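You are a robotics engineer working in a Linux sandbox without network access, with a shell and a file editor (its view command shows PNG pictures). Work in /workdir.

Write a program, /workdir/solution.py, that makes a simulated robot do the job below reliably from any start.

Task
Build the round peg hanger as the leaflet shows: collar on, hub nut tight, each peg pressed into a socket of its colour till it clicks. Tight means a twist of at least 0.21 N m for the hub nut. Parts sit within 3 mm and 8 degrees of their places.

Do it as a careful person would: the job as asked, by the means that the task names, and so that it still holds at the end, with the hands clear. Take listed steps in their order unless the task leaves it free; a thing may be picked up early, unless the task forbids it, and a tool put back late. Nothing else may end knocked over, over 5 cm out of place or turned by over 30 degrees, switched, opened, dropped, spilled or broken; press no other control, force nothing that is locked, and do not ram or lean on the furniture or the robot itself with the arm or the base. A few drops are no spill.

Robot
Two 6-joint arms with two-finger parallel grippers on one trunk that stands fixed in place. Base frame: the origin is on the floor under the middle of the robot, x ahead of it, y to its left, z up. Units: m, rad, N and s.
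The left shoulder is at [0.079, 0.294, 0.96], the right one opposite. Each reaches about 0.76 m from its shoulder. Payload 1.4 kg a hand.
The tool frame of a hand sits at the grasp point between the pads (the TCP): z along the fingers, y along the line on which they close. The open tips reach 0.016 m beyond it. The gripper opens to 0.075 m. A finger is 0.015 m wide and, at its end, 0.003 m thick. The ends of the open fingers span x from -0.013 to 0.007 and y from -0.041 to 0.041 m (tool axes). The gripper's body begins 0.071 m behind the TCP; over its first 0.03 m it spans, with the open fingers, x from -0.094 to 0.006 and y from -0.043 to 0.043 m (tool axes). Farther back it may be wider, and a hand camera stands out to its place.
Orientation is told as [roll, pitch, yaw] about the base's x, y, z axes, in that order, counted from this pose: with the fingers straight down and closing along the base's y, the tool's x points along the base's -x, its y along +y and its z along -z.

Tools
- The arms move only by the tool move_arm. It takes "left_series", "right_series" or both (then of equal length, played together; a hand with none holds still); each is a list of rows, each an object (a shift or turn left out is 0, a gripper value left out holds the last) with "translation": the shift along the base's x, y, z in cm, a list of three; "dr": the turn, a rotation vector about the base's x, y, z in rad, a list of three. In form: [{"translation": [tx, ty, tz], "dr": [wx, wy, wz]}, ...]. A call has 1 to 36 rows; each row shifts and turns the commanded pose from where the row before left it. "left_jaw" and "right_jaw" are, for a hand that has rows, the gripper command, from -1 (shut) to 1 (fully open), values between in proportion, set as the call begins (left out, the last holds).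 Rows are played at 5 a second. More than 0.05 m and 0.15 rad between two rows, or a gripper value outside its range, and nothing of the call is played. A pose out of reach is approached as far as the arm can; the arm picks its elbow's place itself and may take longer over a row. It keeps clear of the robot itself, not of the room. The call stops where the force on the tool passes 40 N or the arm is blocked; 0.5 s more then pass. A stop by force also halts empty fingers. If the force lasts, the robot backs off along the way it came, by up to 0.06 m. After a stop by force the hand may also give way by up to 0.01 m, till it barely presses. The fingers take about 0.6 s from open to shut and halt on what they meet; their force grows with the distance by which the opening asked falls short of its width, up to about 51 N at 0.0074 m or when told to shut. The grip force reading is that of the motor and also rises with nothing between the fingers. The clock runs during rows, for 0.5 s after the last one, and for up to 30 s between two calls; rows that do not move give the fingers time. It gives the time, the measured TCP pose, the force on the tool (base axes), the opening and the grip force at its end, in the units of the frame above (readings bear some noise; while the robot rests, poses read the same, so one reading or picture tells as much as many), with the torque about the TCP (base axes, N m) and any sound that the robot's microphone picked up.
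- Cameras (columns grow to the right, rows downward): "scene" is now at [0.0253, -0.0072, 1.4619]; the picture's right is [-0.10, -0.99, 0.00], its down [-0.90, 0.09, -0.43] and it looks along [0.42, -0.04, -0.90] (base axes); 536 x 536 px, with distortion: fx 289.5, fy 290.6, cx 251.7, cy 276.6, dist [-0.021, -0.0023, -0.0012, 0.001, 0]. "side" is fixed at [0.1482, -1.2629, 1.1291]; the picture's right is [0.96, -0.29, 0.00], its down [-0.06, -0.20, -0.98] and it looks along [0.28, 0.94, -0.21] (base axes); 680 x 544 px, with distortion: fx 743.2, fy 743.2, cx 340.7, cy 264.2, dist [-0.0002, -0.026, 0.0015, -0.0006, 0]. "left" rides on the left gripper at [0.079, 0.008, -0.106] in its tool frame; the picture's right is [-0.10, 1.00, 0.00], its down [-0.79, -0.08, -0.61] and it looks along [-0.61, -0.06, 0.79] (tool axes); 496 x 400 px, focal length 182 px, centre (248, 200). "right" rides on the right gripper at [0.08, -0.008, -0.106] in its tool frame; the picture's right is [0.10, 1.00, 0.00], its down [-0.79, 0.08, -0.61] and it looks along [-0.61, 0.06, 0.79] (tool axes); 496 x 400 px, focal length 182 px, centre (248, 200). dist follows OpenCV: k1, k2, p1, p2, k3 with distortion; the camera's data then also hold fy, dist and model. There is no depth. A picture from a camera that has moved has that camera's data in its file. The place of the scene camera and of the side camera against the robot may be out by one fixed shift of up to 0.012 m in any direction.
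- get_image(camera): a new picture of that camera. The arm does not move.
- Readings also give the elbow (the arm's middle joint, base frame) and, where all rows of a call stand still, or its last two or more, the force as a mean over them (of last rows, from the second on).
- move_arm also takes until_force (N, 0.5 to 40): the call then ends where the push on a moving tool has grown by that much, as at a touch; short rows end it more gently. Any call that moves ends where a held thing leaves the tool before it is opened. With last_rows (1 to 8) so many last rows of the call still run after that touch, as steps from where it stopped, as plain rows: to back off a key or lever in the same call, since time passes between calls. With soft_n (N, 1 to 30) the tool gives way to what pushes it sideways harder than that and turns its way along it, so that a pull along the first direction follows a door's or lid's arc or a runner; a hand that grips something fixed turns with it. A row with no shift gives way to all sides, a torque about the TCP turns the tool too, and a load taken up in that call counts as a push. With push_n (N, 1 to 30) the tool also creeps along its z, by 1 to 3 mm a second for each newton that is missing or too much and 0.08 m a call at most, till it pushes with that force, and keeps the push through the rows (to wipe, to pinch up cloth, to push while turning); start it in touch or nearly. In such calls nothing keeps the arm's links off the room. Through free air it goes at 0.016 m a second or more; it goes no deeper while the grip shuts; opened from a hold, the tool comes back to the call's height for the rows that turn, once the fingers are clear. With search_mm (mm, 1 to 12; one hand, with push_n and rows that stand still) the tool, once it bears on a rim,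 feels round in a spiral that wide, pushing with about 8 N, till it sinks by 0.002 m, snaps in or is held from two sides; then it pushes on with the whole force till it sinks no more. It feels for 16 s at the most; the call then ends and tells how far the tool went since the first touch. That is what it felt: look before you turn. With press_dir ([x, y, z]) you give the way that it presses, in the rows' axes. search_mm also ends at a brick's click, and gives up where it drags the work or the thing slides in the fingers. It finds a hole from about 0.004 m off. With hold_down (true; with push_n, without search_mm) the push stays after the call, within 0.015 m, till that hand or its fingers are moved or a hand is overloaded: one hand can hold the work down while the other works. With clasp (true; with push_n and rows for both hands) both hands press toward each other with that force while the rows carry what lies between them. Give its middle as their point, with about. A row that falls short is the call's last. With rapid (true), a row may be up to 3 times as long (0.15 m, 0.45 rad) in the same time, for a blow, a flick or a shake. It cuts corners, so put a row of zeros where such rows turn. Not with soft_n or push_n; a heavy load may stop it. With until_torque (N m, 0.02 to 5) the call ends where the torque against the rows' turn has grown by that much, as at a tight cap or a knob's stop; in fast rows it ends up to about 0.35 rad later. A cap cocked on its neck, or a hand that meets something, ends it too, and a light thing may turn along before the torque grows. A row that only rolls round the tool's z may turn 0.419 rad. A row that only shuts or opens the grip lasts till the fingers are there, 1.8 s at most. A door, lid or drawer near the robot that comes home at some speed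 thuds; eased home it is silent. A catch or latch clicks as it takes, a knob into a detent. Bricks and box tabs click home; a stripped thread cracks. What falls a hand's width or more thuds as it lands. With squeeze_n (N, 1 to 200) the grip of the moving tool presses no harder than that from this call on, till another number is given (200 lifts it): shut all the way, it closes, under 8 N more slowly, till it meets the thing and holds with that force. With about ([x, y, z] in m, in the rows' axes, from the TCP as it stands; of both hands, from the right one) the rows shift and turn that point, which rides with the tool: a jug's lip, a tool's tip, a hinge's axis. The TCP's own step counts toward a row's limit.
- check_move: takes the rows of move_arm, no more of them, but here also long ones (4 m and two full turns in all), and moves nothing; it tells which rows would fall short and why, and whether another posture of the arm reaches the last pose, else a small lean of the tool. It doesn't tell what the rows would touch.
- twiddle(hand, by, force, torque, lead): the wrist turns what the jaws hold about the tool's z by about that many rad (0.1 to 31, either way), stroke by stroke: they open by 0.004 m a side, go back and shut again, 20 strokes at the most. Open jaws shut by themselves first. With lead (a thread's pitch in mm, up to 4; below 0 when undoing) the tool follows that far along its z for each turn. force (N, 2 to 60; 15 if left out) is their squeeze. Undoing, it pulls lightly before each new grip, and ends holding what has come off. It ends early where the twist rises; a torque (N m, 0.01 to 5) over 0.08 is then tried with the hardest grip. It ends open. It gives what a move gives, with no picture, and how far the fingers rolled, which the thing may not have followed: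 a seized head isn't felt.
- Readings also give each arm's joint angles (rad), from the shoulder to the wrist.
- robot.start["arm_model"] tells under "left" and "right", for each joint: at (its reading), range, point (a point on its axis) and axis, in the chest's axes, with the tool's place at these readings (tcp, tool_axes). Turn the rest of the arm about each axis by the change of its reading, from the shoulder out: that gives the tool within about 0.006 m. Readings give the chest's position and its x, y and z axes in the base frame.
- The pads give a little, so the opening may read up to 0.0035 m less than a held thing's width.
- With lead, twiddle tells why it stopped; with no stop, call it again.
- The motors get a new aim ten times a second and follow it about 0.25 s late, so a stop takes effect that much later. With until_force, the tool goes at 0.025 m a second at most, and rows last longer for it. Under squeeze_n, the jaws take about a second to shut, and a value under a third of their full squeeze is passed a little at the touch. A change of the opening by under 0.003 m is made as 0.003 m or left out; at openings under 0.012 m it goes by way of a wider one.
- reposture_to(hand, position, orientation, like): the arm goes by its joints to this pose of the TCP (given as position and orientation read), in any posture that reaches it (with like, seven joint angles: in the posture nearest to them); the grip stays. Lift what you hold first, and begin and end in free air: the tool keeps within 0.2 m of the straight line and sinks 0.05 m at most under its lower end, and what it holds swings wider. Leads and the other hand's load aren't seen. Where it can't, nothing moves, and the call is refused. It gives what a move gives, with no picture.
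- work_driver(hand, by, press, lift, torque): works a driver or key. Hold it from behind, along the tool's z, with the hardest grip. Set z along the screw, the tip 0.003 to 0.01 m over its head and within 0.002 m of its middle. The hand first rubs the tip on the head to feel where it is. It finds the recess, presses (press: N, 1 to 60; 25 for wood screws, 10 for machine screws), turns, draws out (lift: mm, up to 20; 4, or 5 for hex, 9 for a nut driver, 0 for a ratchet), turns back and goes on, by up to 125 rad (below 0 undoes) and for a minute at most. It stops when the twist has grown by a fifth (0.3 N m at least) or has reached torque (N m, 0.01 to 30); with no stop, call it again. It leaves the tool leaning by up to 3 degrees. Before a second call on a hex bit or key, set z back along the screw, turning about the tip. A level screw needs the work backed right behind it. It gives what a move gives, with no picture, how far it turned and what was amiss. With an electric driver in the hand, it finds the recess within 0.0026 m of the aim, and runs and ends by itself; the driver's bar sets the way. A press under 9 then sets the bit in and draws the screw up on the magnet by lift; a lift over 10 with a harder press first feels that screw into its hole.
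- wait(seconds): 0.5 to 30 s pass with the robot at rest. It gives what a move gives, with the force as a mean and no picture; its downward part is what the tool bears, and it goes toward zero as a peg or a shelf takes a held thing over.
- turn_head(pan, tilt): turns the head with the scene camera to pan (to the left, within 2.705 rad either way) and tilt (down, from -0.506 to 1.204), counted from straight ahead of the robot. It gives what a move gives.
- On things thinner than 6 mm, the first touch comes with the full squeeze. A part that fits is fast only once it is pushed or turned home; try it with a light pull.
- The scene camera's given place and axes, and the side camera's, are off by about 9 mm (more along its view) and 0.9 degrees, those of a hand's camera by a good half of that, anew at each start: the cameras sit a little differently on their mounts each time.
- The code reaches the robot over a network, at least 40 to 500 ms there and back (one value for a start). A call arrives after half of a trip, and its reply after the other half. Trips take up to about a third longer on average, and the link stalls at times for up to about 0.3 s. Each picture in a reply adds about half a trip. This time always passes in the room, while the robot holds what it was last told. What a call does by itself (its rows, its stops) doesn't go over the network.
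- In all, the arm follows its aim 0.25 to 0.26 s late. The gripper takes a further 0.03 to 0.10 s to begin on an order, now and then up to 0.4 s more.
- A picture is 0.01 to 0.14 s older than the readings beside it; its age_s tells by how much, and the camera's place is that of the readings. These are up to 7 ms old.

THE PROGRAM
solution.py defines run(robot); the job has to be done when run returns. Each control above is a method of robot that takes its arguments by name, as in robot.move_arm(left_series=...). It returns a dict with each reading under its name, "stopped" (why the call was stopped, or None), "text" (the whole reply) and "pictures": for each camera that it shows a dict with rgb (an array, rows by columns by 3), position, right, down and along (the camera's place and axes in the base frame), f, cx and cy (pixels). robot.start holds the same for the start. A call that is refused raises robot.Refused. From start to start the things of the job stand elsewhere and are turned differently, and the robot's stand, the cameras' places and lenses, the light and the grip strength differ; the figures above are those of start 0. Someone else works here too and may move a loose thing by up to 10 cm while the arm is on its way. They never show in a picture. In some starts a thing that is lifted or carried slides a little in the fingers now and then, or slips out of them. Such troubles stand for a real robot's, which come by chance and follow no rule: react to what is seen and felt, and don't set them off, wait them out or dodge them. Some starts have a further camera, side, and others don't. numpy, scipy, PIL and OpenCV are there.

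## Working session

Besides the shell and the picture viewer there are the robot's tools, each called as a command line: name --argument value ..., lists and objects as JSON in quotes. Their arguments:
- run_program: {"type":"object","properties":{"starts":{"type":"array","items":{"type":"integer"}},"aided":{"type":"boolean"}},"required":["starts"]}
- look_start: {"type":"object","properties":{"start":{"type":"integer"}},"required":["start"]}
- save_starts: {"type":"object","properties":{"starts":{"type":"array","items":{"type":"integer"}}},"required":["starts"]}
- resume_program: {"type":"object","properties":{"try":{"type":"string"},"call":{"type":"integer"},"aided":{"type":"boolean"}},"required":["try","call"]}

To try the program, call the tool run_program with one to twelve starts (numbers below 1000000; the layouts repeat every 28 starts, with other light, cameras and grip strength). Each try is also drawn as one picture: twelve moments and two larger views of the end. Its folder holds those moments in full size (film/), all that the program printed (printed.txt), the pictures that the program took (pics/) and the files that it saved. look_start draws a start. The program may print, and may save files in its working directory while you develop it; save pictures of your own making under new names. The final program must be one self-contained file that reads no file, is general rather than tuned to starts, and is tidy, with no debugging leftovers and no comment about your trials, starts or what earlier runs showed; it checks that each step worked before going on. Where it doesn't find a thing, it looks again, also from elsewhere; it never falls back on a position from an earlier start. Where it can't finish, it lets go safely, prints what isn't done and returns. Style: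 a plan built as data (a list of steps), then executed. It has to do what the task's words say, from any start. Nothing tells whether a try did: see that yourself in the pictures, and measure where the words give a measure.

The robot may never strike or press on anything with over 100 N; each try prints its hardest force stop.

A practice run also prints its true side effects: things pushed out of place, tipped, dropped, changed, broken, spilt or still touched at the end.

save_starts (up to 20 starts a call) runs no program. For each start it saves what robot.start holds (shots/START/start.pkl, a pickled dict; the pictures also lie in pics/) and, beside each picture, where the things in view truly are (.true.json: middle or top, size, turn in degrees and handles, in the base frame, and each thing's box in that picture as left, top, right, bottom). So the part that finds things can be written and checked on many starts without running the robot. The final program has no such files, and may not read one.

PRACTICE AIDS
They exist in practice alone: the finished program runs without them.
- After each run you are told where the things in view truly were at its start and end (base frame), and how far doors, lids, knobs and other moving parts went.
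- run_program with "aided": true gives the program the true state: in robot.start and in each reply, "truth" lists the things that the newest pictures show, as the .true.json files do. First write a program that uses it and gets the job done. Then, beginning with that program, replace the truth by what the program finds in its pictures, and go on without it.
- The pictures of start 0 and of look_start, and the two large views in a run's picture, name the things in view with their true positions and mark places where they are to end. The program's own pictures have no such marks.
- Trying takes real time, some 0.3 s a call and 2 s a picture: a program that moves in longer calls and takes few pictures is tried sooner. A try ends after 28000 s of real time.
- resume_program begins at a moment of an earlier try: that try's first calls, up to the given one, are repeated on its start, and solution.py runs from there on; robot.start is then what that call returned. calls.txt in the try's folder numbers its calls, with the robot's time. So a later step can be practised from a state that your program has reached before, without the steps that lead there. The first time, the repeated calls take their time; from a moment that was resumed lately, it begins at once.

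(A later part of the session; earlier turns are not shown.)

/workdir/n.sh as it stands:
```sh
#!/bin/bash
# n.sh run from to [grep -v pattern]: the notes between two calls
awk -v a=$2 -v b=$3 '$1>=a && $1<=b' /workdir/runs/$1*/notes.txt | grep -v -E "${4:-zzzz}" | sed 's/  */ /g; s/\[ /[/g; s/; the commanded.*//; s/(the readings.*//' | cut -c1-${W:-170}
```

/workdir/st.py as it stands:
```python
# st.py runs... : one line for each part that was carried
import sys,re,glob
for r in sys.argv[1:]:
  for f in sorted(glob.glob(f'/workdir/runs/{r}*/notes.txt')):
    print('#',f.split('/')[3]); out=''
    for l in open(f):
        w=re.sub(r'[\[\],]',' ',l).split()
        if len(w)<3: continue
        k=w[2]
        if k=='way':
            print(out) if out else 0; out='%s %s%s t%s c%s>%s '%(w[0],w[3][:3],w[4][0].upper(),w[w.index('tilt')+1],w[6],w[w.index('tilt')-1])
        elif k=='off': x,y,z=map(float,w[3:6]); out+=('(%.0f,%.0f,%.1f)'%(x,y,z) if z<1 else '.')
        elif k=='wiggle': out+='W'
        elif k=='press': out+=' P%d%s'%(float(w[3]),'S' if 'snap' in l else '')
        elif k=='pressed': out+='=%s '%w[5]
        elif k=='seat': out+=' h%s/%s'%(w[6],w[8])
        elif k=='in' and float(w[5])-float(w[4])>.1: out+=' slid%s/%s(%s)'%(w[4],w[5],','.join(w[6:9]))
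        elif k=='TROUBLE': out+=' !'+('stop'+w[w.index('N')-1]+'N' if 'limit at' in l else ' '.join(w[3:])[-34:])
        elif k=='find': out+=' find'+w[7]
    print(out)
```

View /workdir/runs/029_start648/film.png

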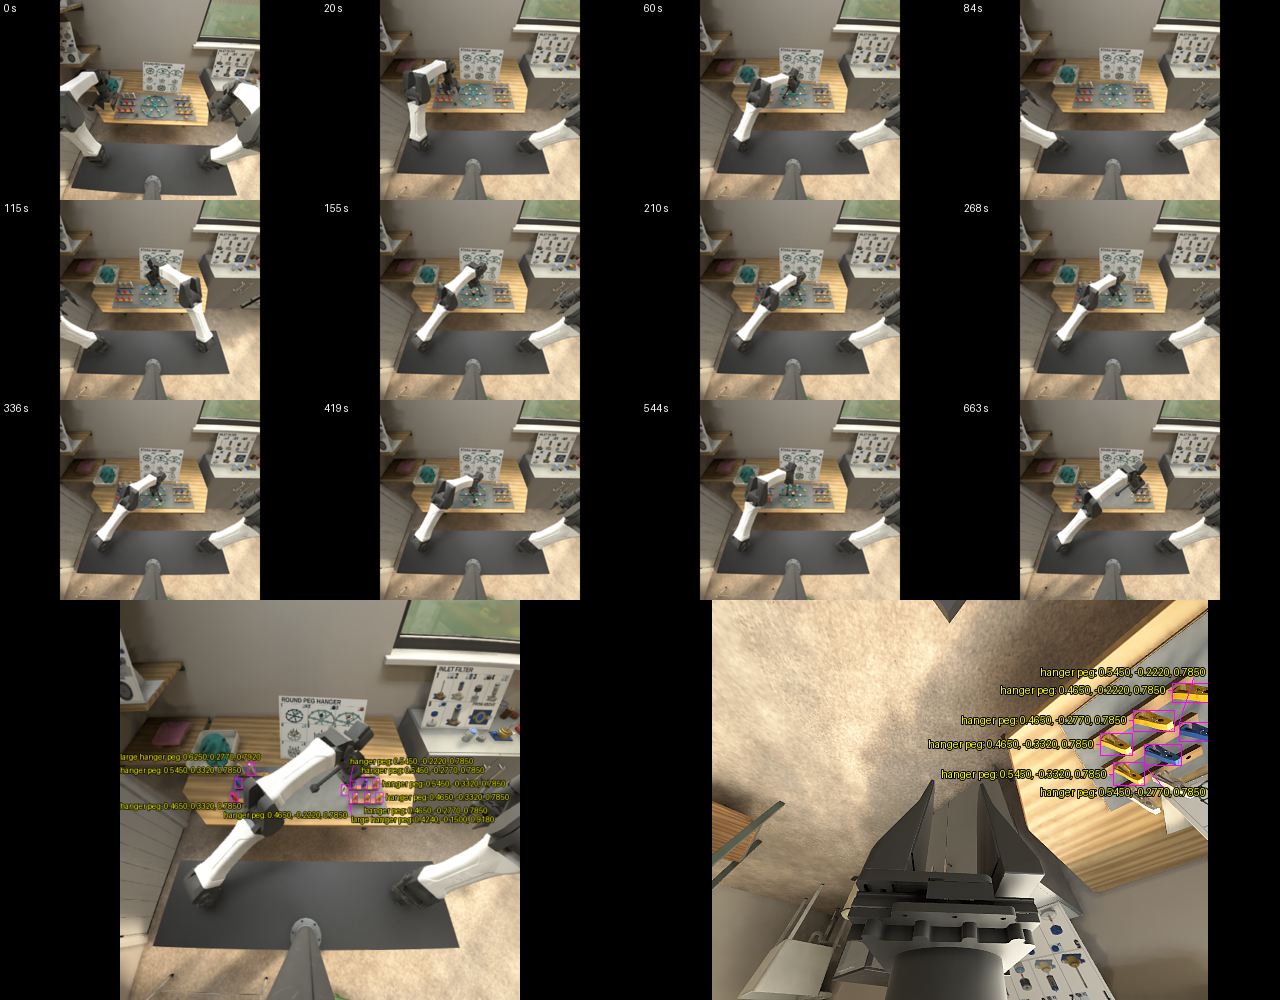

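```bash
cd /workdir && ls && python3 st.py 029_start648 && ./n.sh 029_start648 280 380 | cut -c1-220 | head -120
```

```text
__pycache__
build.sh
dev
mont.py
n.sh
off.sh
pics
runs
shots
solution.py
src
src_021
src_022
src_025
src_027
src_028
src_029
st.py
start0
v
# 029_start648
 find0.89 find0.89
15 colL t30 c2.0>0 ..(2,-1,0.9)(0,-1,0.9)(-1,1,-3.7) P3(-0,1,-31.2)=0.3  h-0.8/0.42 find0.91 find0.94
49 nutR t30 c1.0>1 ....(0,-0,-2.6)W(0,0,-8.2) P3(0,0,-8.2)=0.3  h1.0/0.58
260 whiR t40 c0.5>19 ..(-0,-0,-1.1) P14S h2.4/0.47
283 whiL t35 c0.5>14 (0,2,0.1)... P14(3,-4,0.3)=10.3 ...(-2,1,-4.1) P14(-3,1,-17.5)=-7.5  ! camera does not make out the work
329 whiL t32 c0.0>15  ! camera does not make out the work
334 whiL t32 c0.0>16  ! camera does not make out the work
339 whiL t32 c0.0>17  ! camera does not make out the work
344 whiL t32 c2.9>14  ! camera does not make out the work
349 whiL t32 c5.0>15  ! camera does not make out the work ! camera does not make out the work ! camera does not make out the work ! camera does not make out the work ! camera does not make out the work ! camera does not make out the work ! camera does not make out the work
280 494 reply move_arm {'heard': 'snap'}
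280 494 press 14.0 snap [4.2, 3.2, 3.1]
283 496 look 0 [277 752] [283 840] jump [-0.4 0.5 -1.5] wheel [-12.7 1.8 -36.8]
283 496 seat white 19 high 2.4 fit 0.47
283 496 == white peg 2
283 496 way white left cost 0.5 [85. 222. 12.] to wheel 14 tilt 35 hold [-2.5 0. 58.3]
286 507 look 0 [277 268] [280 330] jump [0.8 -1.5 2.4] wheel [-13.1 2.2 -39.1]
288 510 look 0 [366 275] [379 318] jump [-0. -2.8 0.8] wheel [-12.6 1.4 -36.8]
290 512 nudge [1.3 1.2 -1.3] -> [-0.6 0.5 -0.6]
292 514 look 0 [367 254] [400 304] jump [0.4 1.4 0.1] wheel [-12.4 1.4 -33.3]
292 514 grip width 16.0 [0.4 -1.8 -0.8 9.9 1.6 0.2]
295 519 look 0 [313 392] [316 456] jump [-5.6 1.5 -5.3] wheel [-13. 1. -37.6]
297 522 look 0 [284 700] [288 798] jump [2.8 -1.8 2.2] wheel [-13. 1.1 -35.5]
297 522 in hand 0.43 0.25 [-0.5 -0. -15. ] near [0. 1.2 -0. ]
299 524 look 0 [282 760] [286 871] jump [0.6 2.8 -1.6] wheel [-13. 0.8 -34.9]
299 524 off [0.4 1.6 0.1] lean [0.2 -0.1]
301 526 look 0 [284 741] [288 853] jump [0.7 -0.5 1.2] wheel [-13. 0.8 -34.6]
301 526 off [1.4 1. 2.3] lean [-0.5 -1. ]
303 528 look 0 [285 754] [288 864] jump [0.3 0.6 0.3] wheel [-12.9 1. -34.8]
303 528 off [1.3 -0.7 2.5] lean [-0.6 -0.6]
305 530 look 0 [285 767] [289 874] jump [-0.1 -0.7 1.1] wheel [-12.9 1. -34.8]
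305 530 off [0.9 -0.7 2.4] lean [-0.5 -0.6]
307 535 press 14.0 [-12.0, 6.2, 1.5]
308 535 look 0 [276 744] [281 861] jump [-1.1 -2.2 0.4] wheel [-12.9 0.9 -35. ]
308 535 off [2.6 -4. 0.3] lean [-1.1 0.4]
308 535 pressed [2.6 -4. 10.3]
310 536 look 0 [284 759] [288 865] jump [-0.2 -0.1 -1.4] wheel [-13. 1.2 -34.8]
310 536 in hand 0.41 0.38 [0. -0. -20.] near [0. 0. -0.]
312 539 look 0 [284 703] [289 817] jump [0.1 0.2 0.5] wheel [-13. 0.9 -34.8]
312 539 off [1.7 -1.3 11.3] lean [-0.4 0.3]
314 540 look 0 [282 664] [284 770] jump [-0. 0.1 0.4] wheel [-12.9 1.1 -34.7]
314 540 off [4.5 -2.7 11.8] lean [-0.9 0.6]
316 542 look 0 [294 680] [297 768] jump [1.3 1.1 0.2] wheel [-13. 0.9 -35.4]
316 542 in hand 0.25 0.19 [-9.3 -7.3 20. ] near [0. 0. 0.]
318 544 look 0 [281 623] [286 727] jump [-0.2 1.4 -1.5] wheel [-12.9 1. -35.2]
318 544 off [1.1 -1. 4.3] lean [0.1 0.3]
320 547 look 0 [283 695] [288 801] jump [0.3 -0.4 1.6] wheel [-12.9 1.1 -34.9]
320 547 off [-1.7 0.8 -4.1] lean [0.9 -0.2]
322 551 press 14.0 [-4.1, 2.8, 1.2]
323 551 look 0 [280 728] [285 858] jump [0.2 0.8 -0.5] wheel [-12.9 1.1 -34.3]
323 551 off [-3.4 1.3 -17.5] lean [0.6 -0.4]
323 551 pressed [-3.4 1.3 -7.5]
325 553 look 0 [265 258] [300 836] jump [-0.7 1.1 -4.5] wheel [-11.6 2.9 -42.6]
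325 553 look 1 [268 259] [300 849] jump [-0.7 1.1 -4.4] wheel [-11.6 2.7 -42.6]
325 553 look 2 [263 261] [300 837] jump [-0.6 1.7 -4.5] wheel [-11.6 3.3 -43.2]
325 553 in hand 0.21 0.23 [0.5 0. -230. ] near [0. 0. 0.]
327 556 look 0 [241 224] [293 875] jump [1.1 0.9 -0.7] wheel [-7.4 2.7 -74.2]
327 556 look 1 [29 756] [284 894] jump [9.3 6.1 -17.4] wheel [-11.2 3.4 -31.3]
327 556 look 2 [30 752] [278 895] jump [9.5 3.4 -17.4] wheel [-11. 0.6 -31.4]
327 556 TROUBLE the left camera does not make out the work
329 562 way white left cost 0.0 [35.9 -0.9 59.7] to wheel 15 tilt 32 hold [-1.4 0.9 69.7]
332 565 look 0 [408 36] [574 653] jump [-1.7 -5.3 2.6] wheel [-14.6 2.2 -44.5]
332 565 look 1 [414 33] [577 663] jump [-1.7 -5.1 2.6] wheel [-15.2 -0.1 -25.1]
332 565 look 2 [397 59] [552 729] jump [-1.7 -5.2 2.6] wheel [98.9 -51.4 -84.4]
332 565 TROUBLE the left camera does not make out the work
334 569 way white left cost 0.0 [35.9 -0.9 59.7] to wheel 16 tilt 32 hold [-1.4 0.9 69.7]
337 572 look 0 [480 38] [742 719] jump [0.4 -2.1 3.9] wheel [-13. 5.3 -29.6]
337 572 look 1 [504 30] [760 725] jump [0.5 -2. 4. ] wheel [-10.5 5.3 -53.8]
337 572 look 2 [490 65] [728 579] jump [0.3 -1.8 3.8] wheel [-65.7 122.3 -82.3]
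337 572 TROUBLE the left camera does not make out the work
339 576 way white left cost 0.0 [35.9 -0.9 59.7] to wheel 17 tilt 32 hold [-1.4 0.9 69.7]
342 579 look 0 [488 15] [725 728] jump [-0. -1.3 3.4] wheel [-12.4 1.3 -26.5]
342 579 look 1 [489 13] [731 732] jump [-0.1 -1.1 3.4] wheel [-10.7 -0.2 -18.7]
342 579 look 2 [494 81] [731 659] jump [-0.2 -1.8 3.3] wheel [-69.4 57.4 -90.8]
342 579 TROUBLE the left camera does not make out the work
344 583 way white left cost 2.9 [35.9 -0.9 59.7] to wheel 14 tilt 32 hold [-1.4 0.9 69.7]
347 586 look 0 [268 7] [369 503] jump [-5.4 -4.6 1.6] wheel [-12.1 2.2 -46.7]
347 586 look 1 [266 18] [364 544] jump [-5.5 -4.5 1.6] wheel [-5.4 1.4 -58.4]
347 586 look 2 [247 93] [314 684] jump [-5.4 -2.9 1. ] wheel [11.4 -58.6 -103.4]
347 586 TROUBLE the left camera does not make out the work
349 590 way white left cost 5.0 [35.9 -0.9 59.7] to wheel 15 tilt 32 hold [-1.4 0.9 69.7]
352 594 look 0 [437 30] [588 672] jump [-1.5 -5.7 3.3] wheel [-15.2 3.5 -8.8]
352 594 look 1 [439 35] [587 666] jump [-1.6 -5.8 3.3] wheel [-16.1 3.7 -16.2]
352 594 look 2 [434 43] [573 694] jump [-1.6 -5.7 3.3] wheel [105.9 -26.9 -32.4]
352 594 TROUBLE the left camera does not make out the work
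352 594 == letting go
357 601 look 0 [468 54] [713 880] jump [0.5 -4.1 5.3] wheel [-13.2 -0.2 -19.4]
357 601 look 1 [475 20] [699 840] jump [0.5 -4. 5.3] wheel [-4.2 1.7 3.4]
357 601 look 2 [225 51] [706 785] jump [-5.6 -7. -1.6] wheel [-11.4 -54.1 -629.8]
357 601 TROUBLE the left camera does not make out the work
364 612 look 0 [251 20] [437 373] jump [1.4 -3.5 6.9] wheel [-8.7 1.2 -63.1]
364 612 look 1 [238 39] [427 402] jump [0.2 -3.6 8. ] wheel [-7.7 6.5 -50.5]
364 612 look 2 [248 23] [429 215] jump [0.9 -3.7 6.8] wheel [-42.7 -23.7 -6.8]
364 612 TROUBLE the left camera does not make out the work
370 626 reply move_arm {'heard': 'thud'}
371 626 look 0 [360 0] [418 511] jump [-0.5 -3.4 7. ] wheel [-11.6 2.9 -42.6]
371 626 look 1 [360 0] [418 511] jump [-0.5 -3.4 7. ] wheel [-11.6 2.9 -42.6]
371 626 look 2 [351 8] [392 692] jump [-0.5 -3.4 7. ] wheel [-48.1 76.1 -4. ]
371 626 TROUBLE the left camera does not make out the work
378 637 look 0 [209 0] [212 318] jump [-2.4 -7.2 4.2] wheel [-11.6 2.9 -42.6]
378 637 look 1 [211 0] [215 321] jump [-2.2 -7.2 4.1] wheel [-11.6 2.9 -42.6]
378 637 look 2 [191 3] [194 286] jump [-2.6 -8.6 2.9] wheel [34.5 -115.4 -163.6]
378 637 TROUBLE the left camera does not make out the work
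```

```bash
cd /workdir && cat src/8_job.py
```

```text
# ---------------------------------------------------------------- the job

Place = namedtuple('Place', 'on pose sunk seat')
Way = namedtuple('Way', 'cost arm part spin hold place')
NO_WAY, cost_of = Way(np.inf, None, None, None, None, None), attrgetter('cost')
PRESSES, LIGHT_PRESS = (14.0, 20.0, 26.0, 31.0), 3.0
# Heights over the mouth of a hole: to line up at, at which its edge has caught a part, and at which the part has gone in.
HOVER, CAUGHT, ENTERED = 0.004, -0.0005, -0.003
# A part that touches down this high over the mouth has slid down between the fingers.
EARLY = 0.005
# How far off a hole still catches a part, and the height over its seat that counts as home.
FUNNEL, HOME = 0.0018, 0.0024
DESCENT = 0.017
PRESS_RAMP = np.array([0.35, 0.55, 0.7, 0.85, 1, 1, 1, 1, 0.5, 0])
FREE_SPOTS = grid([-0.1, 0, 0.1], [-0.17, 0.17], [0])
# The twist that the wrist reads while the nut runs free, and how much more is asked of it.
IDLE_TWIST, TIGHT_TWIST, SLIP_TWIST = 0.10, 0.38, 0.28
# The nut is turned by its upper part, so that the fingertips stay off the collar.
TURNING_GRIP_Z = 0.013
# The wheel belongs on the mat's middle, but a little toward the distance that suits the arms, as far as the mat bears its sockets.
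EASY_X, MAT_RIM = 0.42, 0.016
# A way that costs more than this would run into something.
HOPELESS = 40


class Job(Station):
    def __init__(self, robot):
        super().__init__(robot)
        self.least_press, self.entered = 0, None

    # -------- choosing

    def seats(self, kind):
        taken = [part.seat for part in self.work.parts]
        return [Place('wheel', pose, True, i) for i, (name, pose) in enumerate(SEATS) if name == kind and i not in taken]

    def ways(self, parts, places):
        """For each part (rows) and each place (columns), the easiest way to bring it there."""
        shape, ways = parts[0].shape, {}
        for arm in self.arms:
            held = self.held(arm)
            holds, awkward = (inv(held.pose)[None], 0) if held else holds_of(shape)
            taking = [(np.zeros((1, 1)), np.eye(4)[None, None]) if part is held else
                      Room(self.work, part).best_spins(arm, shape, [self.work.where(part)], part.spins(), holds, watched=not part.sunk)
                      for part in parts if part is held or not isinstance(part.on, Arm)]
            usable = np.flatnonzero(np.min([cost[0] for cost, _ in taking] + [np.full(len(holds), np.inf)], axis=0) < np.inf)
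            if not len(usable):
                continue
            room = Room(self.work, parts[0] if len(parts) == 1 else None)
            force = PRESSES[-2] if isinstance(shape, Peg) and places[0].on == 'wheel' else 0
            putting, turns = room.best_spins(arm, shape, [self.work.frame(p.on) @ p.pose for p in places], shape.spins, holds[usable], force)
            for (i, part), (j, place) in itertools.product(enumerate(parts), enumerate(places)):
                cost, spins = taking[i]
                total = (cost[0] + awkward)[usable] + putting[j] + 0.3 * (arm is not self.active)
                k = total.argmin()
                way = Way(total[k], arm, part, spins[0, usable[k]], holds[usable[k]], place._replace(pose=place.pose @ turns[j, k]))
                ways[i, j] = min(way, ways.get((i, j), way), key=cost_of)
        return [[ways.get((i, j), NO_WAY) for j in range(len(places))] for i in range(len(parts))]

    def stops(self, part):
        """Free places on the bench for a part."""
        room, shape = Room(self.work, part), part.shape
        spots = sorted(FREE_SPOTS, key=lambda spot: -room.gaps(apply(self.work.bench, disc(0.03, 0.01, 0.03, *spot[:2])))[0].min())
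        places = [Place('bench', up(gap) @ at_rest(shape, R, spot), False, None) for spot in spots[:3] for R in shape.laid_in
                  for gap in (0, 0.003, 0.007)[:3 if isinstance(part.on, Arm) else 1]]
        if isinstance(shape, Peg) and not part.askew():
            standing = [other.pose[:3, 3] for other in self.work.parts if other.on == 'bench']
            places += [Place('bench', hole, True, None) for hole in RACK_HOLES if all(norm(hole[:3, 3] - p) > 0.02 for p in standing)]
        return places

    def detour(self, part, seats):
        """The easiest way to a place where a part can be taken anew, so that it then gets to a seat."""
        was, doubts, best = (part.on, part.pose, part.sunk), part.doubts, NO_WAY
        for way in sorted(self.ways([part], self.stops(part))[0], key=cost_of):
            if way.cost < best.cost:
                part.put(*way.place)
                part.doubts = 0
                onward = HOPELESS / 2 if part.shape.leans(part.pose) and not part.sunk else min(map(cost_of, self.ways([part], seats)[0]))
                best = min(best, way._replace(cost=way.cost + onward + 2), key=cost_of)
        part.put(*was)
        part.doubts = doubts
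        return best

    def choose(self, kind):
        """The next part of a kind and its way. One that is under way or loose comes first, and far seats before near ones."""
        parts, seats = [part for part in self.work.parts if part.kind == kind and not part.done], self.seats(kind)
        parts = [part for part in parts if part.seat is not None or not part.sunk][:1] or parts
        if parts[0].seat is not None:
            seats = [Place('wheel', SEATS[parts[0].seat][1], True, parts[0].seat)]
        ways = self.ways(parts, seats)
        pairs = zip(*linear_sum_assignment([[min(way.cost, 99) for way in row] for row in ways]))
        i, j = max(pairs, key=lambda pair: seats[pair[1]].pose[0, 3] + 0.03 * (ways[pair[0]][pair[1]].arm is self.active))
        way = ways[i][j]
        if (way.cost > 7 or parts[i].askew()) and parts[i].seat is None:
            detour = self.detour(parts[i], seats if len(parts) == 1 else [seats[j]])
            way = detour if detour.cost < way.cost + 99 * parts[i].askew() else way
        if way.cost > HOPELESS:
            raise Trouble('no hand can bring the %s part to its seat' % kind)
        note('way', kind, way.arm.hand, 'cost %.1f' % way.cost, way.part.pose[:3, 3] * 1000, 'to', way.place.on, way.place.seat, 'tilt %.0f' % np.degrees(lean(way.hold @ DOWN)), 'hold', way.hold[:3, 3] * 1000)  # DEV
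        return way

    # -------- handling

    def keep_track(self, arm, part):
        """Looks from a hand, follows a loose part if it has shifted a little, and tells whether it is still there."""
        self.sights = [self.look(arm)]
        fit, pose = Guess(1, part.pose) if part.sunk or self.sights[0].hides(part) else self.sights[0].follow(part)
        note('again fit %.2f' % fit, (pose - part.pose)[:3, 3] * 1000) if not part.sunk else 0  # DEV
        if fit > POOR_FIT:
            part.pose = pose
        return fit > POOR_FIT

    def take(self, arm, part, hold):
        """Comes down on a part, shuts the fingers on it and notes how they hold it."""
        def goal(gap):
            T = self.work.where(part) @ hold
            toward = np.array([0, 0, 1]) - T[2, 1] * T[:3, 1]
            return shift(gap * toward / norm(toward)) @ T
        self.aimed_at = goal(0)
        self.fly(arm, self.raised(arm, goal(0.025)), part.shape.opening)
        for gap in (0.025, 0.002):
            if not self.keep_track(arm, part):
                part.put(None)
                raise Trouble('the %s part is no longer where it was' % part.kind)
            arm.travel([goal(gap)], step=DESCENT)
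        arm.settle(goal(0), np.zeros(3))
        with suppress(Trouble):
            arm.grip()
        if not (arm.in_step and part.shape.widths[0] < arm.width < part.shape.widths[1]):
            note('grip', 'width %.1f' % (arm.width * 1000))  # DEV
            part.put(None)
            raise Trouble('the fingers missed the %s part' % part.kind)
        self.keep_track(arm, part)
        out = untwist(inv(arm.tool()) @ goal(0))
        note('grip', 'width %.1f' % (arm.width * 1000), out * 1000)  # DEV
        held = twist(out * [1, 0, 1, 0, 1, 0]) @ inv(hold)
        if part.sunk:
            held[:3, 3] = (inv(arm.tool()) @ self.work.where(part))[:3, 3]
        part.put(arm, held)
        part.pushed = False

    def goal(self, part, place, gap):
        """The tool's pose that puts a held part this high over its place."""
        return up(gap) @ self.work.frame(place.on) @ place.pose @ inv(part.pose)

    def at_mouth(self, part, place, offset):
        """The tool's pose that puts the tip of a held part this far off the mouth of its place."""
        return shift(offset) @ self.goal(part, place, part.shape.entry(place.pose))

    def off_mouth(self, arm, part, place):
        """How far a picture puts the tip of a held part off the mouth of its place."""
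        self.sights = [self.look(arm)]
        offset = -arm.miss(self.at_mouth(part, place, np.zeros(3)), part.tip())
        note('off', offset * 1000, 'lean', self.work.where(part)[:2, 2] * 57.3)  # DEV
        return offset

    def touch_down(self, arm, part, place):
        """Lines a held part up and lowers it on to the mouth. The shoulder alone does that, since it goes truest."""
        arm.travel([self.at_mouth(part, place, HOVER * arm.slant(part.tip())[0])], step=0.005)
        high = np.inf
        for tries in range(6):
            offset, (shifts, turns) = self.off_mouth(arm, part, place), arm.slant(part.tip())
            if offset[2] > max(high - 0.001, 2 * HOVER):
                return offset
            high = offset[2]
            if (norm(offset - offset[2] * shifts) < 0.0008 + 0.0002 * tries and offset[2] < 2 * HOVER) or tries == 5:
                break
            arm.nudge(self.at_mouth(part, place, shifts * np.clip(offset[2], HOVER - 0.001, HOVER + 0.0015)), part.tip())
        aims = arm.led(arm.q - np.outer(np.linspace(0, max(offset[2], 0) + 0.0025, 5)[1:], turns))
        bearing = arm.give(arm.q, arm.light_force(0.0045, part.tip()), part.tip())
        arm.play(np.vstack([aims, aims[-1] + bearing / 2, aims[-1] + bearing]))
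        return self.off_mouth(arm, part, place)

    def wiggle(self, arm, part, place, radius, depth):
        """Rubs the tip of a held part lightly round the mouth, in a spiral out and back."""
        k = np.arange(19)
        offsets = apply(rz(1.15 * k), [radius, 0, 0]) * ramp(np.minimum(k + 1, 17 - k), 0, 6)[:, None] + [0, 0, depth - 0.001]
        note('wiggle')  # DEV
        arm.press(self.at_mouth(part, place, offsets), arm.light_force(np.where(k < 18, 0.003, 0.0055), part.tip()), part.tip())
        return self.off_mouth(arm, part, place)

    def push(self, arm, part, place, high):
        """Pushes a part home from this high over its place, harder each time till a peg clicks. Tells whether it got there."""
        entry, clicks = part.shape.entry(place.pose), part.shape.clicks and place.on == 'wheel'
        gaps = np.arange(high - 0.003, 0.001, -0.004)
        self.entered = place if high < entry + ENTERED else None
        for force in PRESSES[self.least_press:] if clicks else (LIGHT_PRESS,):
            try:
                arm.press(self.goal(part, place, np.r_[gaps, 0 * PRESS_RAMP]), np.r_[0 * gaps, force * PRESS_RAMP], part.tip())
            except Trouble:
                if 'snap' not in arm.heard:
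                    raise
            note('press', force, arm.heard, arm.reply[arm.hand + '_wrist_force'])  # DEV
            if 'snap' in arm.heard:
                self.least_press = max(PRESSES.index(force) - 1, 0) if clicks else 0
                return True
            *across, depth = self.off_mouth(arm, part, place)
            high, gaps = entry + depth, gaps[:0]
            self.entered = place if -2 * HOME < high < entry + 1.5 * CAUGHT and norm(across) < 0.009 else None
            note('pressed', np.r_[across, high] * 1000)  # DEV
            if not self.entered:
                return False
        return norm(across) < 0.005 and (abs(high) < HOME if clicks else depth < ENTERED)

    def feel_in(self, arm, part, place, tries):
        """Sets the tip of a held part on the mouth of its place, rubs it in if need be, and pushes. Tells whether it went in."""
        for _ in range(3):
            *across, depth = self.touch_down(arm, part, place)
            if depth > EARLY:
                part.pose = inv(arm.tool()) @ up(-depth) @ self.work.where(part)
                return False
            if norm(across) < FUNNEL or depth < CAUGHT:
                break
        must_click = part.shape.clicks and place.on == 'wheel'
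        if must_click:
            if depth > CAUGHT and (tries or norm(across) > FUNNEL):
                *across, depth = self.wiggle(arm, part, place, 0.005 + 0.0005 * tries, depth)
        else:
            for radius in (0.005, 0.0065):
                if depth > ENTERED:
                    *across, depth = self.wiggle(arm, part, place, radius + 0.001 * tries, depth)
            if depth > ENTERED:
                return False
        pushed = norm(across) < 0.007 and self.push(arm, part, place, part.shape.entry(place.pose) + depth)
        return pushed and ('snap' in arm.heard or not must_click)

    def hold_over(self, arm, part, place):
        """Brings a held part a little over its place, and looks. One that had gone in must come free without lifting the wheel."""
        arm.travel([self.at_mouth(part, place, [0, 0, 0.012])], step=0.005 if self.entered else DESCENT)
        sight = self.look(arm)
        note('lifted', '%.2f' % (sight.support(1) / (self.sights[0].support(1) + 1e-9))) if self.entered else 0  # DEV
        if self.entered and (sight.support(1) < 0.75 * self.sights[0].support(1)
                             or arm.miss(self.at_mouth(part, place, np.zeros(3)), part.tip())[2] > 0):
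            raise Trouble('the %s part sticks half way' % part.kind)
        self.entered = None
        return sight

    def set_in(self, arm, part, place):
        """Gets a held part into a place. If it misses, it tries again as though the part had turned a little between the fingers."""
        sight = self.hold_over(arm, part, place)
        for tries, turned in enumerate((0, 0, 0.05, -0.05, 0.1, -0.1)[:3 * part.shape.patience]):
            before, part.pose = part.pose, sight.in_hand(part, tries > 0 or part.doubts > 0)
            if lean(inv(before) @ part.pose) > 0.25:
                raise Trouble('the %s part has turned between the fingers' % part.kind)
            part.pose = ry(turned) @ part.pose
            if self.feel_in(arm, part, place, tries):
                part.pushed = True
                return
            sight = self.hold_over(arm, part, place)
            part.pose = ry(-turned) @ part.pose
        part.doubts += 1
        raise Trouble('the %s part does not go in' % part.kind)

    def bring(self, arm, part, place):
        """Lifts a held part, carries it to a place and sets it in or down."""
        self.aimed_at = self.goal(part, place, 0)
        arm.travel([up(0.02) @ arm.tool()], step=0.01)
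        self.fly(arm, self.raised(arm, self.aimed_at))
        self.look(arm)
        if place.sunk:
            return self.set_in(arm, part, place)
        arm.travel([self.goal(part, place, 0.015)], step=DESCENT)
        self.look(arm)
        arm.travel([self.goal(part, place, -0.001)], step=0.004)

    def release(self, arm, part, place):
        """Lets a part go at a place and lifts the hand clear of it."""
        part.put(*place if place.sunk else [None])
        part.done, part.doubts = place.seat is not None and 'snap' in arm.heard, 0
        part.trail = [place] * place.sunk
        self.entered, self.sights = None, []
        arm.let_go(part.shape.opening)
        arm.travel([up(0.03) @ arm.tool()], step=0.02)

    def check(self, part):
        """Looks whether a part is in its hole, how high it stands there, and so whether it is home."""
        spot = (inv(self.work.bench) @ self.work.where(part))[:3, 3]
        self.sights = [self.look_toward(spot, 0.1, self.arms, self.sights)]
        home = part.pose if part.seat is None else SEATS[part.seat][1]
        fit, pose = self.sights[0].in_hole(part, np.arange(min(home[2, 3], SNUG_Z), home[2, 3] + part.shape.entry(home) + 0.001, 0.002))
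        note('seat', part.kind, part.seat, 'high %.1f' % ((pose - home)[2, 3] * 1000), 'fit %.2f' % fit)  # DEV
        # An empty socket of a strong colour looks a little like its peg.
        if fit < (FAIR_FIT if part.kind in COLOURS[1:] else POOR_FIT):
            part.put(None)
        elif part.seat is not None:
            part.pose[2, 3] = pose[2, 3]
            part.done = part.pushed and pose[2, 3] < home[2, 3] + HOME * (2.5 if part.shape.clicks else 1)

    def locate(self, part):
        """Makes sure where a part is. A lost one is first sought in the holes that it was carried from and to."""
        if part.seat is not None and not part.done:
            self.check(part)
        while part.on is None and part.trail:
            part.put(*part.trail.pop())
            self.check(part)
        if part.on is None:
            self.find(part)

    # -------- the steps of the plan

    def mount(self, kind, count):
        """Brings parts of a kind to their seats till so many are home."""
        parts = [part for part in self.work.parts if part.kind == kind]
        for _ in range(5):
            for part in parts:
                self.locate(part)
            if sum(part.done for part in parts) >= count:
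                return
            _, arm, part, spin, hold, place = self.choose(kind)
            begun, high = part.seat is not None, part.pose[2, 3] - place.pose[2, 3]
            part.trail = [end for end in (Place(part.on, part.pose, part.sunk, part.seat), place) if end.sunk]
            if part.on is not arm:
                part.pose = part.pose @ spin
                place = place._replace(pose=up(-high) @ part.pose) if begun else place
                self.take(arm, part, hold)
            if not begun:
                self.bring(arm, part, place)
            elif self.push(arm, part, place, high):
                part.pushed = True
            else:
                self.set_in(arm, part, place)
            self.release(arm, part, place)
            if part.done:  # DEV
                fit, pose = self.look(arm).in_hole(part, SOCKET_Z + np.arange(0, 0.011, 0.002))  # DEV
                note('seat', part.kind, part.seat, 'high %.1f' % ((pose[2, 3] - SOCKET_Z) * 1000), 'fit %.2f' % fit)  # DEV
        raise Trouble('the %s part does not get to its seat' % kind)

    def longest_stroke(self, nut):
        """The arm and hold that turn the nut farthest in one go, with the first and last heading of that stroke."""
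        room, hub, choices = Room(self.work, nut), self.work.where(nut)[:3, 3], []
        for arm, tilt in itertools.product(self.arms, np.radians(np.arange(0, 46, 5))):
            out = hub - arm_base(arm.hand)
            headings = np.arctan2(out[1], out[0]) + spread(1.7, 0.1)
            hold = hold_at(TURNING_GRIP_Z, 0, tilt, nut.shape.pads[0])
            fine = room.cost(arm, shift(hub) @ rz(headings) @ hold, nut.shape.opening, PRESSES[0], rise=0) < 1.5
            runs = [list(run) for ok, run in itertools.groupby(range(len(fine)), fine.__getitem__) if ok]
            choices += [(len(run) - 30 * abs(tilt - nut.shape.easy_tilt) + (arm is self.active), arm, hold, headings[run[-1]], headings[run[0]])
                        for run in runs if len(run) > 6]
        if not choices:
            raise Trouble('no hand can turn the nut')
        return max(choices, key=lambda choice: choice[0])[1:]

    def slide_wheel(self, arm, nut, home):
        """Shifts the wheel to its home by the nut, around which the fingers stand open."""
        for _ in range(3):
            self.look(arm)
            miss = (home - self.work.where(nut)[:3, 3]) * [1, 1, 0]
            note('slide', miss * 1000)  # DEV
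            if norm(miss) < 0.004:
                return
            arm.grip()
            start = arm.tool()
            arm.travel([up(0.002) @ start, shift(miss) @ up(0.002) @ start, shift(miss) @ start], step=0.004)
            self.work.wheel = shift((arm.tool() - start)[:3, 3] * [1, 1, 0] @ self.work.bench[:3, :3]) @ self.work.wheel
            arm.let_go(nut.shape.opening)

    def tighten(self):
        """Screws the nut down stroke by stroke. The hand bears down, which keeps the wheel from turning along, and steers against its creep."""
        nut = next(part for part in self.work.parts if part.kind == 'nut')
        arm, hold, first, last = self.longest_stroke(nut)
        note('strokes', arm.hand, first, last, np.degrees(lean(hold @ DOWN)))  # DEV
        axis, home = inv(hold)[:3, 3], self.work.bench[:3, 3] + [np.clip(0.2 * (EASY_X - self.work.bench[0, 3]), -MAT_RIM, MAT_RIM), 0, 0]

        def at(headings, sink=0.0):
            return shift(self.work.where(nut)[:3, 3]) @ up(-sink * THREAD_PITCH / (2 * np.pi)) @ rz(headings) @ hold

        def sweep(start, end):
            return np.linspace(start, end, int(abs(end - start) / 0.13) + 2)[1:]
        self.aimed_at = at(first)
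        self.fly(arm, self.raised(arm, at(first)), nut.shape.opening)
        for gap in (0.025, 0.002):
            self.look(arm)
            arm.travel([up(gap) @ at(first)], step=DESCENT)
        heading = first
        for _ in range(60):
            sight = self.look(arm, nut)
            if sight.support(2) > 0.3:
                nut.pose = sight.poses[2]
            free = (nut.pose[2, 3] - SNUG_Z - 0.0004) / THREAD_PITCH * 2 * np.pi
            back = np.clip(home - self.work.where(nut)[:3, 3], -0.002, 0.002) * [1, 1, 0] * (free > 0.3)
            closing = at(heading)[:3, 1]
            pull = closing * (closing @ back)
            arm.settle(shift(pull) @ at(heading), axis)
            arm.grip()
            note('stroke', 'z %.2f' % (nut.pose[2, 3] * 1000), 'width %.1f' % (arm.width * 1000))  # DEV
            if not nut.shape.widths[0] < arm.width < nut.shape.widths[1]:
                raise Trouble('the fingers missed the nut')
            start, twists = heading, [0.0]
            if free > 0.3:
                headings = sweep(start, max(start - free, last))
                arm.press(shift(pull + np.outer((start - headings) / (first - last), back)) @ at(headings, start - headings), 5.0, axis)
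                heading = headings[-1]
                note('free', heading, arm.twist_felt())  # DEV
            for heading in sweep(heading, last) if free <= 0.3 else ():
                arm.press([at(heading, start - heading)], 8 + 12 * np.clip(twists[-1], 0, 0.5), axis)
                twists.append(arm.twist_felt() - IDLE_TWIST)
                note('turn %.2f twist %.2f' % (heading, twists[-1]))  # DEV
                if min(twists[-2:]) > TIGHT_TWIST or min(twists[-4:]) > SLIP_TWIST:
                    self.glance(arm)  # DEV
                    arm.let_go(nut.shape.opening)
                    self.look(arm, nut)  # DEV
                    self.slide_wheel(arm, nut, home)
                    arm.travel([up(0.03) @ arm.tool()], step=0.02)
                    self.look_from_above()
                    return
            arm.let_go(nut.shape.opening)
            arm.glide(arm.motors(at(sweep(heading, first), start - heading))[0])
            nut.pose = up((heading - start) * THREAD_PITCH / (2 * np.pi)) @ nut.pose
            heading = first
        raise Trouble('the nut does not get tight')

    def recover(self):
        """Gets the working hand clear after a trouble, and notes what it has lost."""
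        arm = self.active
        if arm is None:
            return
        if self.aimed_at is not None:
            arm.failed_at.append(self.aimed_at)
        part = self.held(arm)
        if part and self.entered and part.shape.clicks:
            with suppress(Trouble):
                self.hold_over(arm, part, self.entered)
        if part and self.entered and arm.width > part.shape.widths[0]:
            arm.travel([self.at_mouth(part, self.entered, [0, 0, 2 * ENTERED])], step=0.004)
            self.release(arm, part, self.entered)
        elif part:
            arm.grip()
            if arm.width < part.shape.widths[0]:
                part.put(None)
                self.sights = []
        if not self.held(arm):
            arm.let_go(max(arm.opening, Ring.opening))
        self.entered = None
        self.rise(arm)

    def give_up(self):
        """Lays down what a hand still holds, and gets the hands clear."""
        self.recover()
        for arm in self.arms:
            part = self.held(arm)
            if part:
                way = min(self.ways([part], self.stops(part))[0], key=cost_of)
                if way.cost < np.inf:
                    self.bring(arm, part, way.place)
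                    self.release(arm, part, way.place)
        self.park()
```

```bash
cd /workdir && ./off.sh v/show.py 029_start648 0 3 297 299 308 310 314 316 323 325 327 && cat src/7_job.py src/9_run.py
```

```text
# ---------------------------------------------------------------- getting about and seeing

SAFE_Z, SAFE_RADIUS = 0.12, 0.25


class Station:
    """The robot at the work: moves its arms about and keeps the model of the work true to its pictures."""

    def __init__(self, robot):
        self.robot, self.work = robot, Work()
        self.arms = [Arm(robot, hand) for hand in SIDE]
        self.active, self.aimed_at, self.sights, self.seen_from_head = None, None, [], None

    def held(self, arm):
        return next((part for part in self.work.parts if part.on is arm), None)

    def raised(self, arm, T):
        """Tool poses lifted till the hand and what it holds pass over everything on the bench."""
        part = self.held(arm)
        points = np.vstack([hand_points(arm.hand, arm.opening)] + ([apply(part.pose, part.shape.balls)] if part else []))
        for _ in range(3):
            T = arm.eased(T)
            lowest = apply(T, points)[..., 2].min(-1) - BALL
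            T = up(np.maximum(self.work.bench[2, 3] + SAFE_Z - lowest, 0)) @ T
        return T

    def way_out(self, arm, T):
        """The way from a tool pose to where the hand can swing freely: up, and if need be away from the arm's column."""
        T = self.raised(arm, T)
        out = (T[:3, 3] - arm_base(arm.hand)) * [1, 1, 0]
        return [T] + [shift(out * (SAFE_RADIUS / norm(out) - 1)) @ T] * int(norm(out) < SAFE_RADIUS - 0.01)

    def fly(self, arm, T, opening=None):
        """Up, across and down to a tool pose, with the other arm out of the way."""
        if self.active is not arm:
            self.park()
        self.active = arm
        if not arm.in_step:
            self.rise(arm)
        out, back = [arm.tool()] + self.way_out(arm, arm.tool()), self.way_out(arm, T)[::-1] + [T]
        path = ([arm.line(A, B, 0.04) for A, B in zip(out, out[1:])] + [self.raised(arm, arm.line(out[-1], back[0], 0.04, straight=False))]
                + [arm.line(A, B, 0.03) for A, B in zip(back, back[1:])])
        arm.follow(np.vstack(path), opening)

    def rise(self, arm):
        arm.travel(self.way_out(arm, arm.tool()), step=0.02)
        if not arm.in_step:
            arm.jump(arm.tool())

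    def rest_pose(self, arm):
        return shift(arm_base(arm.hand)) @ rz(0.85 * SIDE[arm.hand]) @ shift([0.28, 0, 0.02]) @ DOWN

    def park(self):
        if self.active:
            self.fly(self.active, self.rest_pose(self.active))
        self.active = None

    def glance(self, arm, part=None):
        """Takes a picture from a hand and lays the model over it; if that fits badly, it seeks the camera and the wheel anew."""
        view, fair = arm.view(), []
        for searches in range(3):
            sight = Sight(self.work, view, arm.mount @ inv(arm.tool()) @ self.work.bench, [part] if part else [], arm)
            sight.balance()
            if searches or not arm.checked:
                sight.seek_camera()
                sight.balance()
            if searches > 1:
                sight.seek_wheel(0.12)
            sight.fit(WIDE_REACHES)
            jump = sight.tool()[:3, 3] - arm.tool()[:3, 3]
            note('look', searches, sight.found.astype(int), sight.sought.astype(int), 'jump', jump * 1000, 'wheel', untwist(sight.poses[1])[[0, 1, 5]] * 1000, *([untwist(inv(part.pose) @ sight.poses[2]) * 1000] if part else []))  # DEV
            keep(sight)  # DEV
            if sight.sound(0.55, 0.4) and norm(jump) < (0.03 if arm.checked and not sight.sound(0.7, 0.6) else 0.06):
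                return sight
            fair += [sight] * (sight.sound(0.45, 0.25) and bool(norm(jump) < 0.012))
        if fair:
            return fair[0]
        raise Trouble('the %s camera does not make out the work' % arm.hand)

    def look(self, arm, part=None):
        """Corrects by a picture where a hand and the wheel are."""
        sight = self.glance(arm, part)
        arm.correct(sight.tool())
        self.work.wheel = sight.poses[1]
        return sight

    def look_from_above(self):
        """A picture from the head with the arms out of the way; it tells where the wheel is."""
        self.park()
        for searches in range(2):
            view = View(self.robot.get_image(camera='scene')['pictures']['scene'])
            sight = Sight(self.work, view, self.seen_from_head)
            sight.balance()
            if searches:
                sight.seek_wheel(0.13)
            sight.fit((3, 2, 2, 2), wheel=0.005)
            note('head', sight.found.astype(int), sight.sought.astype(int), 'wheel', untwist(sight.poses[1])[[0, 1, 5]] * 1000)  # DEV
            keep(sight)  # DEV
            if sight.support(1) > 0.35:
                self.work.wheel = sight.poses[1]
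                return sight
        raise Trouble('the wheel is not in sight')

    def look_toward(self, spot, distance, arms, earlier=()):
        """Looks at a spot of the bench from the pose that best shows it between the fingers."""
        yaw, tilt = grid(circle(24), np.radians(np.arange(-50, 51, 10))).T
        room, choices = Room(self.work), []
        for arm in arms:
            aimed = self.work.bench @ shift(spot) @ hold_at(0, yaw, tilt, distance * inv(arm.mount)[:3, 2])
            poses = self.raised(arm, aimed)
            cost = (room.cost(arm, poses, FULL_OPENING, rise=0) + room.view_cost((poses @ inv(arm.mount))[:, :3, 3], np.array(spot), earlier)
                    + ((poses - aimed)[:, 2, 3] / 0.04) ** 2 + 0.5 * tilt ** 2 + 0.1 * arm.motors(poses)[0][:, 5] ** 2)
            choices.append((cost.min() + 0.5 * (arm is not self.active), arm, poses[cost.argmin()]))
        cost, arm, self.aimed_at = min(choices, key=lambda choice: choice[0])
        if cost == np.inf:
            raise Trouble('no hand can look there')
        self.fly(arm, self.aimed_at, FULL_OPENING)
        if not arm.checked:
            arm.find_mount()
        return self.look(arm)

    def survey(self):
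        """Finds the work from the head, then checks each hand against it. An error that both hands share is the head's."""
        self.work = Work()
        for arm in self.arms:
            arm.jump(self.rest_pose(arm))
        for pan, tilt in ((0, 1.05), (-0.35, 0.95), (0.35, 0.95), (0, 0.75)):
            self.robot.turn_head(pan=pan, tilt=tilt)
            view = View(self.robot.get_image(camera='scene')['pictures']['scene'])
            sight = self.work.find_bench(view)
            keep(sight)  # DEV
            if min(sight.support(0), sight.support(1)) > 0.35:
                break
        else:
            raise Trouble('the wheel and its mat are not in sight')
        seen = view.told @ sight.poses[0]
        self.work.bench = shift(seen[:3, 3]) @ rz(np.arctan2(seen[1, 0], seen[0, 0]))
        self.work.wheel, self.seen_from_head = sight.poses[1], sight.poses[0]
        self.work.read_racks(sight)
        note('bench', untwist(self.work.bench) * 1000, ''.join(p.kind[0] for p in self.work.parts))  # DEV
        self.sights = [sight] + [self.look_toward([0, 0.2 * SIDE[arm.hand], 0], 0.2, [arm]) for arm in self.arms[::-1]]
        shared = np.mean([arm.offset for arm in self.arms], axis=0)
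        self.work.bench = shift(-shared) @ self.work.bench
        for arm in self.arms:
            arm.offset = arm.offset - shared

    def examine(self, part, spot):
        """Looks closely for a loose part at a spot or beside it, and then from another side."""
        def seen(sights, near):
            fit, pose = make_out(sights, part.shape, near)
            gap = Room(self.work, part).gaps(apply(self.work.bench @ pose, part.shape.balls))[0].min()
            return Guess(fit * ramp(gap, -0.006, -0.001), pose)
        for _ in range(2):
            sights = [self.look_toward(spot, 0.12, self.arms)]
            spots = [spot] + [other for other in likely_spots(sights, part.kind)[:2] if 0.015 < norm(other - spot) < 0.15]
            guess = max((seen(sights, near) for near in spots), key=fit_of)
            spot, aimed = apply(guess.pose, part.shape.middle), spot
            note('find', part.kind, aimed[:2] * 1000, 'fit %.2f' % guess.fit, spot * 1000, 'axis', guess.pose[:3, 2] * 100)  # DEV
            if guess.fit < FAIR_FIT or norm(spot - aimed) < 0.04:
                break
        for _ in range(2 if guess.fit > POOR_FIT else 0):
            sights.append(self.look_toward(spot, 0.12, self.arms, sights))
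            both = seen([sights[0], sights[-1]], spot)
            note('find', part.kind, aimed[:2] * 1000, 'fit %.2f' % both.fit, apply(both.pose, part.shape.middle) * 1000, 'axis', both.pose[:3, 2] * 100, 'two')  # DEV
            if both.fit > guess.fit - 0.2:
                return both
        return Guess(guess.fit - 0.25, guess.pose)

    def find(self, part):
        """Finds a loose part: by the latest pictures, else by new ones from the head and from all over the bench."""
        tried, best = [], Guess(0, None)
        for area in [None, 'all'] + list(grid([-0.08, 0.08], [0, 0.2, -0.2, 0.38, -0.38], [0])):
            if area is not None:
                self.sights = [self.look_from_above() if isinstance(area, str) else self.look_toward(area, 0.2, self.arms)]
            fresh = [spot for spot in likely_spots(self.sights, part.kind) if all(norm(spot - old) > 0.02 for old in tried)]
            for spot in fresh[:2]:
                tried.append(spot)
                best = max(best, self.examine(part, spot), key=fit_of)
                if best.fit > FAIR_FIT + (part.kind != 'nut') * max(0.2 - 0.04 * len(tried), 0):
                    part.doubts = int(part.shape.leans(best.pose))
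                    return part.put('bench', best.pose)
        raise Trouble('the %s part is nowhere to be seen' % part.kind)
PLAN = ([('finding the work', Job.survey, ()),
         ('collar on', Job.mount, ('collar', 1)),
         ('hub nut on', Job.mount, ('nut', 1)),
         ('hub nut tight', Job.tighten, ())]
        + [('%s peg %d' % (colour, count), Job.mount, (colour, count))
           for colour in COLOURS for count in range(1, 1 + sum(name == colour for name, _ in SOCKETS))]
        + [('hands clear', Job.park, ())])
ATTEMPTS = 6


def attempt(job, name, step, arguments):
    """Does a step, with a fresh start after each trouble. Tells whether it got done."""
    note('==', name)  # DEV
    for tries in range(ATTEMPTS):
        try:
            if tries:
                job.recover()
            step(job, *arguments)
            return True
        except (Trouble, job.robot.Refused) as trouble:
            note('TROUBLE', trouble)  # DEV
            continue  # DEV
            print('%s: %s' % (name, trouble))
    return False


def run(robot):
    job = Job(robot)
    job = Exp(robot) if "Exp" in globals() else job  # DEV
    for number, entry in enumerate(PLAN):
        if not attempt(job, *entry):
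            attempt(job, 'letting go', Job.give_up, ())
            print('Not done: ' + ', '.join(name for name, _, _ in PLAN[number:]))
            return
    print('The hanger is built.')
```

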